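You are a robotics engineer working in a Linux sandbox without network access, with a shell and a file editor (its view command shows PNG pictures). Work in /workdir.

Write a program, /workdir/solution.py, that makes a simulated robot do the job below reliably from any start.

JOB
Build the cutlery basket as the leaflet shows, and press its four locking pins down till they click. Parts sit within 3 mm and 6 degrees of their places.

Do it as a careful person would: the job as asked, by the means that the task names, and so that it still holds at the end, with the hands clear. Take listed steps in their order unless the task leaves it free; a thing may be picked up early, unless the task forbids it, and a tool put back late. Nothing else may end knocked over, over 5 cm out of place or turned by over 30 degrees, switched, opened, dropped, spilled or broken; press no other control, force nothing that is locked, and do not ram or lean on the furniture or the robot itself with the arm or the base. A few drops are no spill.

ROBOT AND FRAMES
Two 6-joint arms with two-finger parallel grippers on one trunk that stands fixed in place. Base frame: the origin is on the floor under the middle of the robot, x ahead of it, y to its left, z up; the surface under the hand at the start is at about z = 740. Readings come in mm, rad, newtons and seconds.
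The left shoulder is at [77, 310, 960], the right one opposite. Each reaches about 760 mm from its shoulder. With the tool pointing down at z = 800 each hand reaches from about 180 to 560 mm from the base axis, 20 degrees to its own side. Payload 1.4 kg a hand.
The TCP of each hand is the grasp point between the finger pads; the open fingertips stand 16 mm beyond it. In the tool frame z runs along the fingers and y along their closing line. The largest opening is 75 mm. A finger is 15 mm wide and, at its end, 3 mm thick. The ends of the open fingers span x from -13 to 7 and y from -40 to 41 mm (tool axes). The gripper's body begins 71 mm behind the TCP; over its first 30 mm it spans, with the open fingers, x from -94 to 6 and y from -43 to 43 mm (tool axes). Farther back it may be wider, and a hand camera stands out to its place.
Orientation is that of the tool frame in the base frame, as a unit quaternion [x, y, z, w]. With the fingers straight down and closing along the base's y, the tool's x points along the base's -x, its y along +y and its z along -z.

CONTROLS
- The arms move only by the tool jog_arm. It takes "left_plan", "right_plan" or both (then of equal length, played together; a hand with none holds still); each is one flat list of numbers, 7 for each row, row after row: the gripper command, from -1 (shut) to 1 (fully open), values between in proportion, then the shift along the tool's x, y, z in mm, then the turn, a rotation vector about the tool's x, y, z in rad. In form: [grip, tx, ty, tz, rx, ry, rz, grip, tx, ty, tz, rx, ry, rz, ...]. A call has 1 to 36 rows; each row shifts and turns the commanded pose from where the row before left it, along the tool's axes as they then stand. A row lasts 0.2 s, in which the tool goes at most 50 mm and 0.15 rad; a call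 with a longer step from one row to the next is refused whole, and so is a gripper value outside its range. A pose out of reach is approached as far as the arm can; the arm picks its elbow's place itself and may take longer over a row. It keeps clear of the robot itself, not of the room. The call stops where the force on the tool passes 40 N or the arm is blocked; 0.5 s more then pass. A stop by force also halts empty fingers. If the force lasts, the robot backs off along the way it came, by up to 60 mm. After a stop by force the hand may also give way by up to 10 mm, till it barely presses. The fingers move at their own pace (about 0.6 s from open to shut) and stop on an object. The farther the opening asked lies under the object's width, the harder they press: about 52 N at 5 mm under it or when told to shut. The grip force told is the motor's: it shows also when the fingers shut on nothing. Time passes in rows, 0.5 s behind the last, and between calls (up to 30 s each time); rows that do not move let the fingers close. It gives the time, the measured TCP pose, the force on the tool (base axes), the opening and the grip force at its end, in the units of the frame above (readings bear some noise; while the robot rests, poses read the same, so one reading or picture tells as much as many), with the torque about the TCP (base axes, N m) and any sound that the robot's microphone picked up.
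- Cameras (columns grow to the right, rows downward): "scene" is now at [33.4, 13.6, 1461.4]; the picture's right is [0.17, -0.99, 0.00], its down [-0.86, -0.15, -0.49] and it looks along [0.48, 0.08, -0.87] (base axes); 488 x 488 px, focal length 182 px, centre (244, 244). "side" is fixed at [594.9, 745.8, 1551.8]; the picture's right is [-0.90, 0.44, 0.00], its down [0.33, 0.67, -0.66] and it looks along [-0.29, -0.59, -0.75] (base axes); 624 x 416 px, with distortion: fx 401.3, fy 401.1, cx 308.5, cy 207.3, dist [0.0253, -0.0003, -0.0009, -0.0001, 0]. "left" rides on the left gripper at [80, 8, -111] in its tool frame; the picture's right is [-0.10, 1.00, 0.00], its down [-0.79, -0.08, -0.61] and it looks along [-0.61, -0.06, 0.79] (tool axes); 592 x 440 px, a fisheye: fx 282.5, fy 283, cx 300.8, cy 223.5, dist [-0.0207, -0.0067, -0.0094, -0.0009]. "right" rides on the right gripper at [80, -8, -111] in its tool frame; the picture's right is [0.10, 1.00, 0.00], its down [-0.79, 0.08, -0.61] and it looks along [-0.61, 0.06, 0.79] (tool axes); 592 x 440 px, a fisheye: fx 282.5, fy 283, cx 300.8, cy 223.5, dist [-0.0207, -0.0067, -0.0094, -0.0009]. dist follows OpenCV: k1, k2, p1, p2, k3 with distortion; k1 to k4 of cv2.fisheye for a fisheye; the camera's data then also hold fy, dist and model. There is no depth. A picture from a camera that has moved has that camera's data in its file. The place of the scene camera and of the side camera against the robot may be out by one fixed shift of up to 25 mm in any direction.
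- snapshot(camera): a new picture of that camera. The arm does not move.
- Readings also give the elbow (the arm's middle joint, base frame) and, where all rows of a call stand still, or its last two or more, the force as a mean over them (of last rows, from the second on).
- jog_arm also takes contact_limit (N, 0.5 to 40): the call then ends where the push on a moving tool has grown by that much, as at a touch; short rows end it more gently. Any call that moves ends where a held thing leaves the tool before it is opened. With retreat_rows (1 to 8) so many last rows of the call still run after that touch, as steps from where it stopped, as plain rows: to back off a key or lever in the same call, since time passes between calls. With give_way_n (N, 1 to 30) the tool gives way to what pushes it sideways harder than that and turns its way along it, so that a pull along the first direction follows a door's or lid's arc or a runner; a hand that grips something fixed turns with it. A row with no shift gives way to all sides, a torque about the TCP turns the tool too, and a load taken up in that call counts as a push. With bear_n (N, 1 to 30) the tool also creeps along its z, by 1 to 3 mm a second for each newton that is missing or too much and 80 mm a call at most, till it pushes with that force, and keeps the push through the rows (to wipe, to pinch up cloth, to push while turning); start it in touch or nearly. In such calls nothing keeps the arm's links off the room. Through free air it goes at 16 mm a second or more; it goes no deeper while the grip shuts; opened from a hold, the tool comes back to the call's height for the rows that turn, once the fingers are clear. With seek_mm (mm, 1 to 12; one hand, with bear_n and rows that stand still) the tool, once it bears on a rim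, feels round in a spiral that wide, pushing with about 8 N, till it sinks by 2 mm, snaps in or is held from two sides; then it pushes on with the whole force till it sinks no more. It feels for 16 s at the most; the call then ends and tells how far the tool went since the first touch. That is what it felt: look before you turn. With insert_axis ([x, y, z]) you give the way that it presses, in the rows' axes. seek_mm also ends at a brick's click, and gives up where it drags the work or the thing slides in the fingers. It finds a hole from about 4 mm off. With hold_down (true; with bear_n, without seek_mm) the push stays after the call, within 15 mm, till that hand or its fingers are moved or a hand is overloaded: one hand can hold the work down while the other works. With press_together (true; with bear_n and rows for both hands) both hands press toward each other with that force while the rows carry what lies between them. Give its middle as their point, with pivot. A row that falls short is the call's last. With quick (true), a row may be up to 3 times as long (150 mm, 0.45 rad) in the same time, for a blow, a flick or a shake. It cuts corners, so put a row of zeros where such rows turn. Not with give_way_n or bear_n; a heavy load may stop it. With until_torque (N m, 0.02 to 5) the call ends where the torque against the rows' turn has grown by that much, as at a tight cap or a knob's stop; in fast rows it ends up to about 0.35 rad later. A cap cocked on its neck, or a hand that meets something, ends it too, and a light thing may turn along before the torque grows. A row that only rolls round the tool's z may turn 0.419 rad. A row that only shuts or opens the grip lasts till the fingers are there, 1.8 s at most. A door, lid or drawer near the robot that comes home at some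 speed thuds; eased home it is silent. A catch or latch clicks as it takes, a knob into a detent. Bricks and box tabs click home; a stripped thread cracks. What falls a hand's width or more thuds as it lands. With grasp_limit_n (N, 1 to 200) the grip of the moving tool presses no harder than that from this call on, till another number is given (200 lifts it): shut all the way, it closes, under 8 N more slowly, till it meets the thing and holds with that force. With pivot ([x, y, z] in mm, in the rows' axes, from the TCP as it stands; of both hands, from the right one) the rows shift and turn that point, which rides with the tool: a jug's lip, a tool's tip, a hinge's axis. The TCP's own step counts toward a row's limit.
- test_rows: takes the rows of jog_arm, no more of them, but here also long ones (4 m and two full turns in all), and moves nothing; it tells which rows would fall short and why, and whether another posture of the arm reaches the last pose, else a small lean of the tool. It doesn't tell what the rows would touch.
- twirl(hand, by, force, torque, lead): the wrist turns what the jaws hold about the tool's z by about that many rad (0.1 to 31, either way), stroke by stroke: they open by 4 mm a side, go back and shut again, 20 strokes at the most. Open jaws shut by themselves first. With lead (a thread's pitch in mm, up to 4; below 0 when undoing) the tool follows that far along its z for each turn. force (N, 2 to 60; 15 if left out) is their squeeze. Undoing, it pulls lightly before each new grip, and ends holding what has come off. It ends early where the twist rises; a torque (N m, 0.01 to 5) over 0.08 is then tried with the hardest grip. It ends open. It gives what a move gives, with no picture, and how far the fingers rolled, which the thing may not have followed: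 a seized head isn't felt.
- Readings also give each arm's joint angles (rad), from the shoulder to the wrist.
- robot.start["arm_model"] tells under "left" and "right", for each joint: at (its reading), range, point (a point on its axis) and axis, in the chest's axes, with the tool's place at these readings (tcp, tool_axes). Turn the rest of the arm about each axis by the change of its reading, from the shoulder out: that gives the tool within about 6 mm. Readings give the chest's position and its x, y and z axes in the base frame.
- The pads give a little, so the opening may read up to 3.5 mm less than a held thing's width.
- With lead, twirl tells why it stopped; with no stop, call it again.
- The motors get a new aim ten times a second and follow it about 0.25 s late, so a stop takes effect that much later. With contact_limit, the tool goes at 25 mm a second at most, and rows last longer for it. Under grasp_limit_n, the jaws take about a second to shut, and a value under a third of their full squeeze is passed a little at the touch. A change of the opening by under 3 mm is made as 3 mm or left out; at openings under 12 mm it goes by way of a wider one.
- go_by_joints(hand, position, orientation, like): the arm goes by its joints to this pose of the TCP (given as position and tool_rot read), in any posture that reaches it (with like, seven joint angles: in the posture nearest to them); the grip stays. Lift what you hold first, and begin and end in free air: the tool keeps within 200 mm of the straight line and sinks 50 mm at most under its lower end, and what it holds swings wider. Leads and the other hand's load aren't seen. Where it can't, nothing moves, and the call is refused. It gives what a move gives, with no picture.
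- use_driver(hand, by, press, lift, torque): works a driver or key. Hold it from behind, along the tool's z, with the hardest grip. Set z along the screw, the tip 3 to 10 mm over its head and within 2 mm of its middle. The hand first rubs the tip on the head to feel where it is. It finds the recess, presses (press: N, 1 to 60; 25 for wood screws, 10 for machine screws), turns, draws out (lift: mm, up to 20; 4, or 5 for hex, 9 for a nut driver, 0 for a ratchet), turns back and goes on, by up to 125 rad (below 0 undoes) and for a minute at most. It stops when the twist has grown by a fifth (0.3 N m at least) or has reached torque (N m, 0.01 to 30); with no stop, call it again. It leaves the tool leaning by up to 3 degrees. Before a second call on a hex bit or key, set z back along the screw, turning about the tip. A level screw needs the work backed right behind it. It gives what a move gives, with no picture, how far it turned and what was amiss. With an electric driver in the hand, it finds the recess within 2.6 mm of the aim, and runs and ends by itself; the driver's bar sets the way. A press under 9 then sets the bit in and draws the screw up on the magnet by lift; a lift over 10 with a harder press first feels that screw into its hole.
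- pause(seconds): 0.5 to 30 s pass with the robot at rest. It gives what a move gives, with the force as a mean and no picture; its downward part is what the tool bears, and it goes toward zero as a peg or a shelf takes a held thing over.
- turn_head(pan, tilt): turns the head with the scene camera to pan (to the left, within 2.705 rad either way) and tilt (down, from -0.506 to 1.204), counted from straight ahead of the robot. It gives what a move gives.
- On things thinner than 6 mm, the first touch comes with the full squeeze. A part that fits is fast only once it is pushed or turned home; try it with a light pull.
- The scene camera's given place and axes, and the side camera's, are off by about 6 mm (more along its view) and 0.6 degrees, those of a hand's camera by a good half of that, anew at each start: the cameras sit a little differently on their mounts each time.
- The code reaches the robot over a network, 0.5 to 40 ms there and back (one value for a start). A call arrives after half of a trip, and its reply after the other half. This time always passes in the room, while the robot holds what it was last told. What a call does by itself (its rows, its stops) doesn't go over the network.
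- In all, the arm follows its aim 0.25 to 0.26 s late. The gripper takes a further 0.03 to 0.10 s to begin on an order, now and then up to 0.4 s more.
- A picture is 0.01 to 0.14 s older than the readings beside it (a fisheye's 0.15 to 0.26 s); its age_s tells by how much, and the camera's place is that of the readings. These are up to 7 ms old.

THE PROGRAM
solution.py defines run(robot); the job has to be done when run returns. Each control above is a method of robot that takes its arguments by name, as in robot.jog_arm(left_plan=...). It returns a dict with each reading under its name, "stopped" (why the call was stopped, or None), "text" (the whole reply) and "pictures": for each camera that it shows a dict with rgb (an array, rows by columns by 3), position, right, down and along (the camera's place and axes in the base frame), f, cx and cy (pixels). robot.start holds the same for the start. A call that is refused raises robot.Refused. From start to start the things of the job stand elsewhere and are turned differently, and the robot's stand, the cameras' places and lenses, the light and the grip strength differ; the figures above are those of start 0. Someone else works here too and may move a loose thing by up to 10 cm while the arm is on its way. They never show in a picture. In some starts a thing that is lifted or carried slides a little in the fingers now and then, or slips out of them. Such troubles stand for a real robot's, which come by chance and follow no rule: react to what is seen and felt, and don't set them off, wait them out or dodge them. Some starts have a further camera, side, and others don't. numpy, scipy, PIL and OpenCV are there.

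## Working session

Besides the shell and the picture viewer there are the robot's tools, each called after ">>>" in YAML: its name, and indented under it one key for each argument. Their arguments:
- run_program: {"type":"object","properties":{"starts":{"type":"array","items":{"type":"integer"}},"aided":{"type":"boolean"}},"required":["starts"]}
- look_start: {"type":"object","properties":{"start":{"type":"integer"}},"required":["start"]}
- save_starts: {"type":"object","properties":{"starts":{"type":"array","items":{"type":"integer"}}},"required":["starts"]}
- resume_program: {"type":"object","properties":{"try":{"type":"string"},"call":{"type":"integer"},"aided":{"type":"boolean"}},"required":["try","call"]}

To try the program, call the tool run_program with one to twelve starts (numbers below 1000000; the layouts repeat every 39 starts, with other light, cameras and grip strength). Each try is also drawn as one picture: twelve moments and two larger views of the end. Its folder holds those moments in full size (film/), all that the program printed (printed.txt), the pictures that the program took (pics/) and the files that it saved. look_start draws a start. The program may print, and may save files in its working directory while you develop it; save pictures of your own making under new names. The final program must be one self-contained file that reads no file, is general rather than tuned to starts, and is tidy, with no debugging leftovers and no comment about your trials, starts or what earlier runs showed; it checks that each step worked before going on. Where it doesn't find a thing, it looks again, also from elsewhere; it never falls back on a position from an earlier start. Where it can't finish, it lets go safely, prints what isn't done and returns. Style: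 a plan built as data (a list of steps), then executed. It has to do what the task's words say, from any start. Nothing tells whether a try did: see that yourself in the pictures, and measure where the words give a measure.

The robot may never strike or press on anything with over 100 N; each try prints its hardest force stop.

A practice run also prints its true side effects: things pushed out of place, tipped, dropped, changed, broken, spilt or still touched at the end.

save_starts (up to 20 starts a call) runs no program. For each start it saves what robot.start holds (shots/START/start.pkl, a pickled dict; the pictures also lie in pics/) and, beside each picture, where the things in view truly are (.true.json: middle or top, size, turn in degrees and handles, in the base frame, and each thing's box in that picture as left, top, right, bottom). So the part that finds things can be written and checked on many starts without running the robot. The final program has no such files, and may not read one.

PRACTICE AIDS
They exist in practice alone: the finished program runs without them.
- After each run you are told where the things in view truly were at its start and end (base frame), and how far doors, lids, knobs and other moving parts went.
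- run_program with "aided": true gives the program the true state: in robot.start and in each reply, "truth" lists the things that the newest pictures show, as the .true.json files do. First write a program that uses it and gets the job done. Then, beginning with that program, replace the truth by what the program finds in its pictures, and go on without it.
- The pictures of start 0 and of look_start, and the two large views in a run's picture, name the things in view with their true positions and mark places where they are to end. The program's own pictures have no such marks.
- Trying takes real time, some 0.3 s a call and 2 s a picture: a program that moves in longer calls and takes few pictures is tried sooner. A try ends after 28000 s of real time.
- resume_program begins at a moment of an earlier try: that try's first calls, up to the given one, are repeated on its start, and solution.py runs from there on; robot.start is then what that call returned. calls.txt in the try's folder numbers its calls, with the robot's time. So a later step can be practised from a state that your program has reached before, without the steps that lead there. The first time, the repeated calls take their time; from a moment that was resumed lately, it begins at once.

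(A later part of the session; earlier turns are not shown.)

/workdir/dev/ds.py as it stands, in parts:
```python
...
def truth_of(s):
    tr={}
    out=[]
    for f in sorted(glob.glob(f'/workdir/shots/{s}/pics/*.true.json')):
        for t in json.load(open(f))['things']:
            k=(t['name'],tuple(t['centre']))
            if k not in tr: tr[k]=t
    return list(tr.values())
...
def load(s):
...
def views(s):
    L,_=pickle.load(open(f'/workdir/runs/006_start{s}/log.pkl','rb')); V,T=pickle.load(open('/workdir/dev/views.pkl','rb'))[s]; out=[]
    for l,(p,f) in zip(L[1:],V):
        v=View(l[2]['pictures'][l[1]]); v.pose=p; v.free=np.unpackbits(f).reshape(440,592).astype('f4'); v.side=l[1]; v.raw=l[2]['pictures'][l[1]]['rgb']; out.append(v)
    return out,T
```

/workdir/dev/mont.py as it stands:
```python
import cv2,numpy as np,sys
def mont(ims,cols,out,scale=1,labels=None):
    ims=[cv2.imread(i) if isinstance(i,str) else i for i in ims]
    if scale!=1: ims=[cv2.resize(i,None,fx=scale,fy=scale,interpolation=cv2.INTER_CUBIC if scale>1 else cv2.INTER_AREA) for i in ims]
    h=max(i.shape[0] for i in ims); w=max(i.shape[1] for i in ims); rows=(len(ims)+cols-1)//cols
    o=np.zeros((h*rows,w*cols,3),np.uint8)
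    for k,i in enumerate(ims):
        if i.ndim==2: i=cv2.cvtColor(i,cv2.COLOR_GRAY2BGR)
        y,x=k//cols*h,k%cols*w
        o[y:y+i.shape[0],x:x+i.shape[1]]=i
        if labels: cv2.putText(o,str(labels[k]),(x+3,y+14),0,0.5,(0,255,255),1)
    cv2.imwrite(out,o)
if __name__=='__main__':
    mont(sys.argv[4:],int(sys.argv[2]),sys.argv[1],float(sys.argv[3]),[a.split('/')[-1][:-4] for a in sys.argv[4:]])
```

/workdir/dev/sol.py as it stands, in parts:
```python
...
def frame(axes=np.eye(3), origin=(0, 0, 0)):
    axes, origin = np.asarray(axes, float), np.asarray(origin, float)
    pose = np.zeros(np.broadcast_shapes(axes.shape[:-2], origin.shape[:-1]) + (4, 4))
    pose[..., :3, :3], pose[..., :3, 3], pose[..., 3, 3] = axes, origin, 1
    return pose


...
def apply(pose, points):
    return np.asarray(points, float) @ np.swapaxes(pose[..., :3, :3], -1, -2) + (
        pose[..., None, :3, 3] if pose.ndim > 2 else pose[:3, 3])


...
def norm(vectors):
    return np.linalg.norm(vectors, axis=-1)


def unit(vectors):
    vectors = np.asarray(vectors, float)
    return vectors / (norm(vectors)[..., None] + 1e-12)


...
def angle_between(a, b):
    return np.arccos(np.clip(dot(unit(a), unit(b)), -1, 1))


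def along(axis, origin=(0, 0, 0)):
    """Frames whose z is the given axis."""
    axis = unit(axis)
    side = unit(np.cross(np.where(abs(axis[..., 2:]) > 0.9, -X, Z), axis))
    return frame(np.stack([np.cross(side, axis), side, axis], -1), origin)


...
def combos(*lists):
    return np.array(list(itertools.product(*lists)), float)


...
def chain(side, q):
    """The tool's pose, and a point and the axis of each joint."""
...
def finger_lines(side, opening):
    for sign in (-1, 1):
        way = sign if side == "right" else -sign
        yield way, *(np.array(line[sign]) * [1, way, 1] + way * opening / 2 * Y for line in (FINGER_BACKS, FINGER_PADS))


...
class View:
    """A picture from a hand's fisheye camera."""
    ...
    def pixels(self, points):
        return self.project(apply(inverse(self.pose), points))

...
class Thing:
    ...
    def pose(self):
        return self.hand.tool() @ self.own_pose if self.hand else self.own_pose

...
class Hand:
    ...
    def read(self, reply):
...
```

View /workdir/pics/a.png

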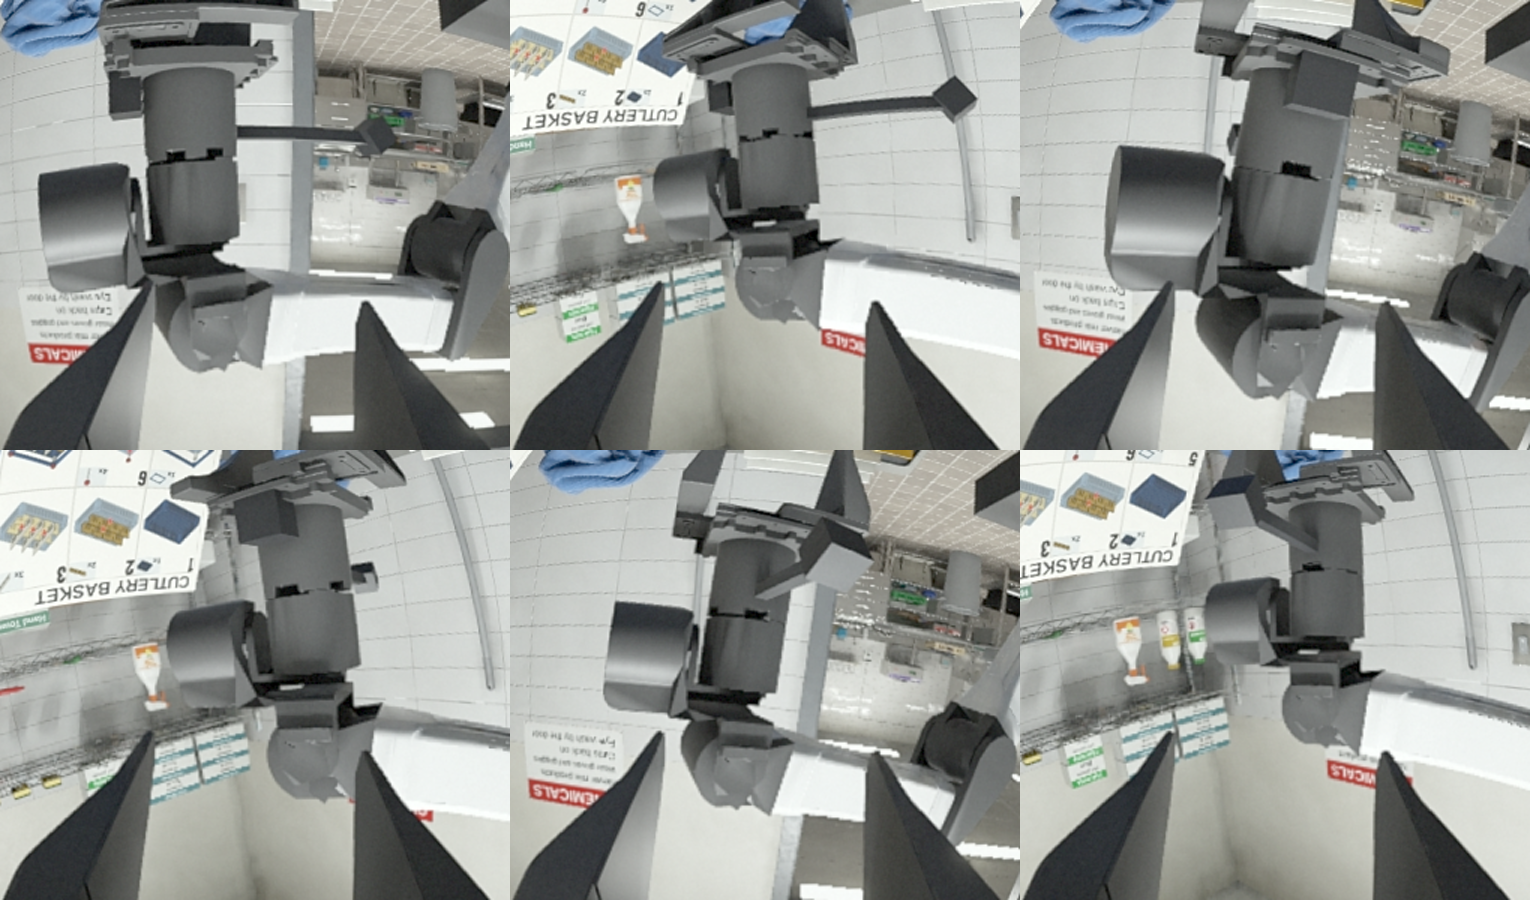

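```bash
cd /workdir/dev; cat > t10.py <<'E'
from ds import *
P=pickle.load(open('/workdir/runs/011_start0/hand.pkl','rb'))
ims=[]
def box(lo,hi):
    c=combos(*zip(lo,hi)); return [np.linspace(a,b,20) for a in c for b in c if (a!=b).sum()==1]
def circ(c,ax,r):
    A=along(ax); t=np.linspace(0,6.283,40); return c+r*(np.outer(np.cos(t),A[:3,0])+np.outer(np.sin(t),A[:3,1]))
for i,(r,p) in enumerate(P):
    if i%4>1: continue
    v=View(p); v.pose=frame(np.transpose([p['right'],p['down'],p['along']]),p['position'])
    q=np.delete(r['left_joint angles'],2); T,pts,hg=chain('left',q)
    h=chain('left',q)[2][4]; h=h*np.sign(h@(pts[4]-pts[0]))
    L=[apply(T,l) for l in box((-94,-43,-101),(6,43,-71))]+[apply(T,circ(np.array([-44,0,z]),Z,29)) for z in (-101,-150,-200)]
    L+=[circ(pts[4]+h*d,h,31) for d in (38,92)]+[circ(pts[3],hg[3],33),circ(pts[2],hg[3],33)]
    cam=apply(T,[88,9,-120.]); L+=[circ(cam,cam-v.pose[:3,3],19)]
    for way,back,pad in finger_lines('left',75): L+=[apply(T,back),apply(T,pad)]
    im=cv2.resize((255*(p['rgb'][...,::-1]/255)**.5).astype('u1'),None,fx=1.5,fy=1.5)
    for l in L: cv2.polylines(im,[np.rint(v.pixels(l)*1.5).astype('i4')],False,(0,255,0),1)
    ims.append(im[:420,195:705][::-1,::-1].copy())
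mont(ims,3,'/workdir/pics/a.png')
E
python3 t10.py
```

```text
(no output)
```

View /workdir/pics/a.png

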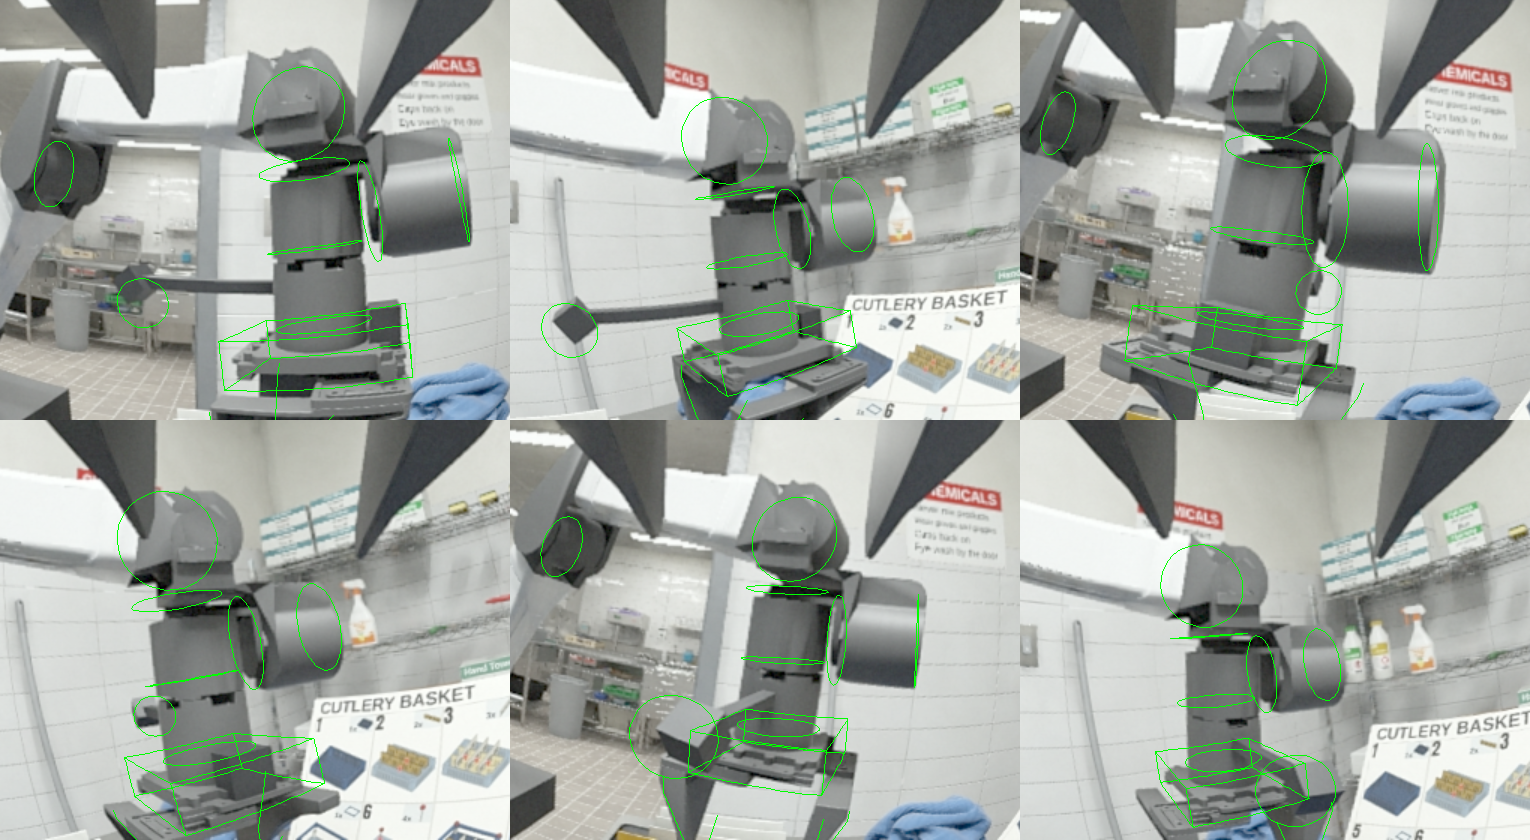

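```bash
cd /workdir/dev; python3 - <<'E'
from ds import *
a=cv2.imread('/workdir/shots/0/pics/000_side.png'); b=cv2.imread('/workdir/shots/0/pics/000_scene.png')
A=cv2.resize(a[60:416,20:540],None,fx=2,fy=2,interpolation=cv2.INTER_CUBIC); B=cv2.resize(b[110:230,200:350],None,fx=3,fy=3,interpolation=cv2.INTER_CUBIC)
o=np.zeros((712,1040+450,3),'u1'); o[:,:1040]=A; o[:360,1040:]=B; cv2.imwrite('/workdir/pics/a.png',o)
print(open('/workdir/shots/0/pics/000_side.json').read(),open('/workdir/shots/0/pics/000_scene.json').read())
E
```

```text
{"position": [594.9, 745.8, 1551.8], "right": [-0.8967, 0.4427, 0.0], "down": [0.3318, 0.6721, -0.6619], "along": [-0.293, -0.5936, -0.7496], "f": 401.3, "cx": 308.5, "cy": 207.3, "fy": 401.1, "dist": [0.0253, -0.0003, -0.0009, -0.0001, 0], "model": "radial", "age_s": 0.088} {"position": [33.4, 13.6, 1461.4], "right": [0.1687, -0.9857, 0.0], "down": [-0.8619, -0.1476, -0.4851], "along": [0.4782, 0.0819, -0.8744], "f": 182.5, "cx": 244.0, "cy": 244.0, "age_s": 0.112}
```

View /workdir/pics/a.png

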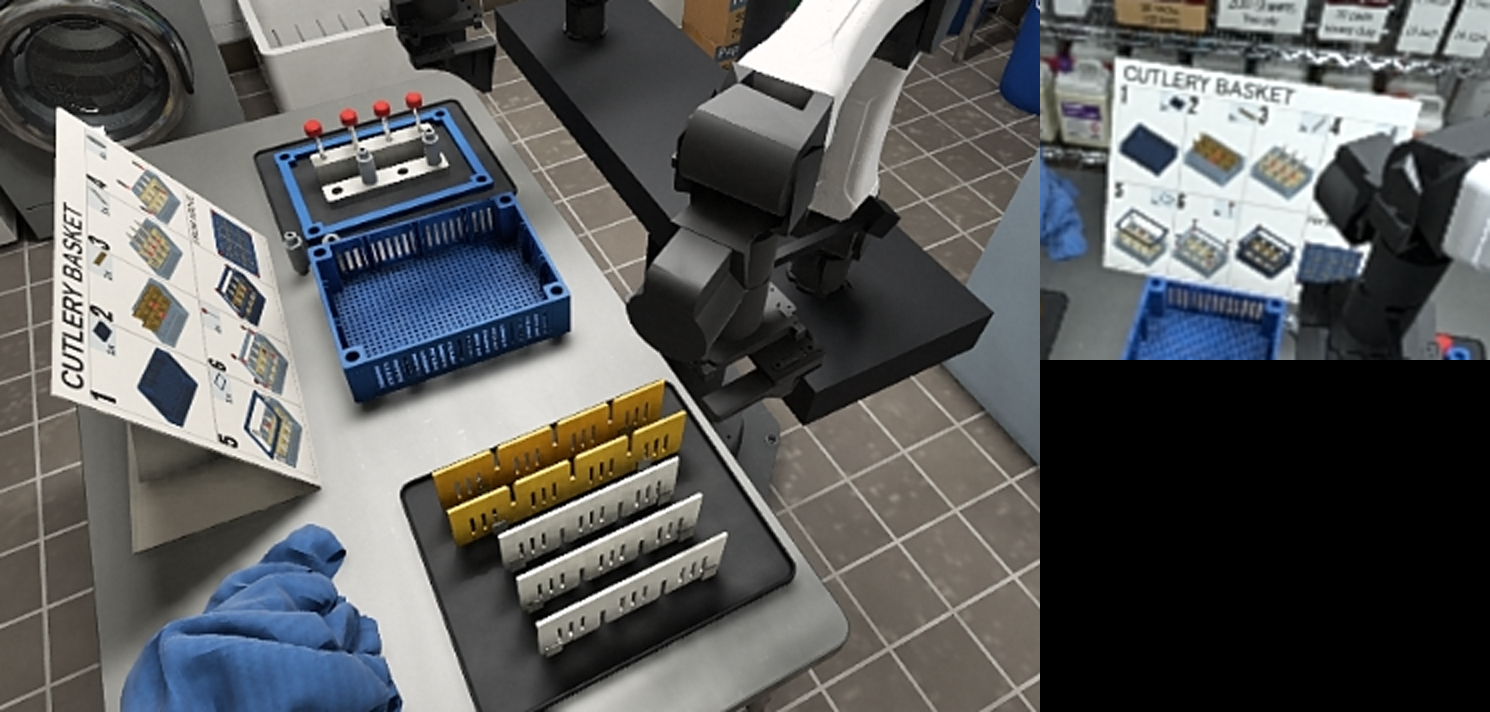

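```bash
cd /workdir/dev; python3 - <<'E'
from ds import *
def ray(cam,u,v):
    c=json.load(open(f'/workdir/shots/0/pics/000_{cam}.json')); x=np.array([(u-c['cx'])/c['f'],(v-c['cy'])/c['f']])
    if 'dist' in c: x=x/(1+c['dist'][0]*x@x)
    return np.array(c['position']),unit(x[0]*np.array(c['right'])+x[1]*np.array(c['down'])+c['along'])
def tri(*r):
    A=sum(np.eye(3)-np.outer(d,d) for o,d in r); return np.linalg.solve(A,sum((np.eye(3)-np.outer(d,d))@o for o,d in r))
a=tri(ray('side',46,256.5),ray('scene',225,129.3)); b=tri(ray('side',48,114),ray('scene',327,143.3)); c=tri(ray('side',180,304.5),ray('scene',221,199.3))
print(a,b,c,norm(a-b),norm(a-c),np.degrees(angle_between(a-c,Z)))
for u,v in ((812,392),(993,313),(497,10)):
    o,d=ray('side',u/2+20,v/2+60); print(o+d*(893-o[2])/d[2])
V,T=views(18); ims=[V[i].raw[...,::-1].copy() for i in (4,5)]; V,T=views(6); ims+=[V[i].raw[...,::-1].copy() for i in (4,5)]
E
```

```text
[ 807.42  229.58 1018.77] [ 783.65 -192.28 1014.18] [659.71 241.42 752.04] 422.55287923344065 305.12752746446506 29.056043216717672
[186.21 441.74 893.  ]
[-48.74 443.92 893.  ]
[ 184.59 -372.12  893.  ]
```

```bash
cd /workdir/dev; python3 - <<'E'
from ds import *
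for s in (0,1,6):
  for t in truth_of(s):
    if t['name']=='corner post': print(s,t)
F=pickle.load(open('found.pkl','rb'))
for s in F:
  for t,p in F[s]:
    if t['tilt']>5: a=p[:3,2]*np.sign(p[2,2]); print(s,t['yaw'],t['tilt'],t['size'],np.degrees(np.arctan2(a[1],a[0])).round(),np.degrees(np.arccos(a[2])).round())
print([t for t in truth_of(0) if t['name']!='corner post'][:12:2])
E
```

```text
0 {'name': 'corner post', 'centre': [360.0, -213.0, 784.0], 'size': [23.0, 23.0, 71.0], 'yaw': -90.0, 'tilt': 0, 'foot_top_z': [749.0, 820.0], 'box': [12, 196, 29, 217]}
0 {'name': 'corner post', 'centre': [547.0, -84.0, 780.0], 'size': [23.0, 23.0, 71.0], 'yaw': 150.0, 'tilt': 36, 'foot_top_z': [741.0, 818.0], 'box': [73, 261, 85, 282]}
0 {'name': 'corner post', 'centre': [460.0, -213.0, 784.0], 'size': [23.0, 23.0, 71.0], 'yaw': -90.0, 'tilt': 0, 'foot_top_z': [749.0, 820.0], 'box': [27, 231, 44, 254]}
0 {'name': 'corner post', 'centre': [593.0, -93.0, 775.0], 'size': [23.0, 23.0, 71.0], 'yaw': -141.0, 'tilt': 0, 'foot_top_z': [740.0, 811.0], 'box': [77, 282, 87, 296]}
1 {'name': 'corner post', 'centre': [360.0, -313.0, 784.0], 'size': [23.0, 23.0, 71.0], 'yaw': -90.0, 'tilt': 0, 'foot_top_z': [749.0, 820.0], 'box': [0, 218, 15, 239]}
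1 {'name': 'corner post', 'centre': [410.0, -313.0, 784.0], 'size': [23.0, 23.0, 71.0], 'yaw': -90.0, 'tilt': 0, 'foot_top_z': [749.0, 820.0], 'box': [7, 234, 23, 258]}
1 {'name': 'corner post', 'centre': [460.0, -313.0, 784.0], 'size': [23.0, 23.0, 71.0], 'yaw': -90.0, 'tilt': 0, 'foot_top_z': [749.0, 820.0], 'box': [15, 249, 32, 274]}
1 {'name': 'corner post', 'centre': [517.0, -261.0, 765.0], 'size': [23.0, 23.0, 71.0], 'yaw': 45.0, 'tilt': 116, 'foot_top_z': [736.0, 794.0], 'box': [40, 265, 52, 281]}
6 {'name': 'corner post', 'centre': [365.0, -329.0, 784.0], 'size': [23.0, 23.0, 71.0], 'yaw': -91.0, 'tilt': 0, 'foot_top_z': [749.0, 820.0], 'box': [2, 216, 16, 238]}
6 {'name': 'corner post', 'centre': [550.0, -196.0, 775.0], 'size': [23.0, 23.0, 71.0], 'yaw': 74.0, 'tilt': 0, 'foot_top_z': [740.0, 811.0], 'box': [58, 261, 77, 289]}
6 {'name': 'corner post', 'centre': [643.0, -243.0, 766.0], 'size': [23.0, 23.0, 71.0], 'yaw': 104.0, 'tilt': 52, 'foot_top_z': [733.0, 800.0], 'box': [73, 280, 85, 308]}
6 {'name': 'corner post', 'centre': [273.0, -248.0, 786.0], 'size': [23.0, 23.0, 71.0], 'yaw': -111.0, 'tilt': 0, 'foot_top_z': [751.0, 822.0], 'box': [0, 178, 12, 200]}
1 45.0 116 [23.0, 23.0, 71.0] 88.0 64.0
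2 -39.0 126 [23.0, 23.0, 71.0] -1.0 57.0
9 171.0 116 [23.0, 23.0, 71.0] 92.0 63.0
18 -149.0 68 [23.0, 23.0, 71.0] 17.0 68.0
24 74.0 28 [23.0, 23.0, 71.0] 86.0 34.0
[{'name': 'cutlery basket', 'centre': [445.0, 51.0, 775.0], 'size': [280.0, 210.0, 70.0], 'yaw': 177.0, 'tilt': 0, 'foot_top_z': [740.0, 810.0], 'box': [38, 145, 167, 303]}, {'name': 'long divider', 'centre': [411.0, 327.0, 782.0], 'size': [266.0, 4.0, 76.0], 'yaw': -1.0, 'tilt': 0, 'foot_top_z': [744.0, 820.0], 'box': [201, 119, 248, 294]}, {'name': 'short divider', 'centre': [413.0, 462.0, 782.0], 'size': [196.0, 4.0, 76.0], 'yaw': -1.0, 'tilt': 0, 'foot_top_z': [744.0, 820.0], 'box': [317, 139, 325, 282]}, {'name': 'top rail', 'centre': [435.0, -240.0, 751.0], 'size': [280.0, 210.0, 14.0], 'yaw': 0.0, 'tilt': 0, 'foot_top_z': [744.0, 758.0], 'box': [3, 159, 76, 271]}, {'name': 'locking pin', 'centre': [410.0, -269.0, 797.0], 'size': [24.0, 24.0, 98.0], 'yaw': -90.0, 'tilt': 2, 'foot_top_z': [748.0, 846.0], 'box': [7, 223, 22, 244]}, {'name': 'locking pin', 'centre': [511.0, -267.0, 797.0], 'size': [24.0, 24.0, 98.0], 'yaw': -90.0, 'tilt': 2, 'foot_top_z': [748.0, 846.0], 'box': [22, 252, 39, 277]}]
```

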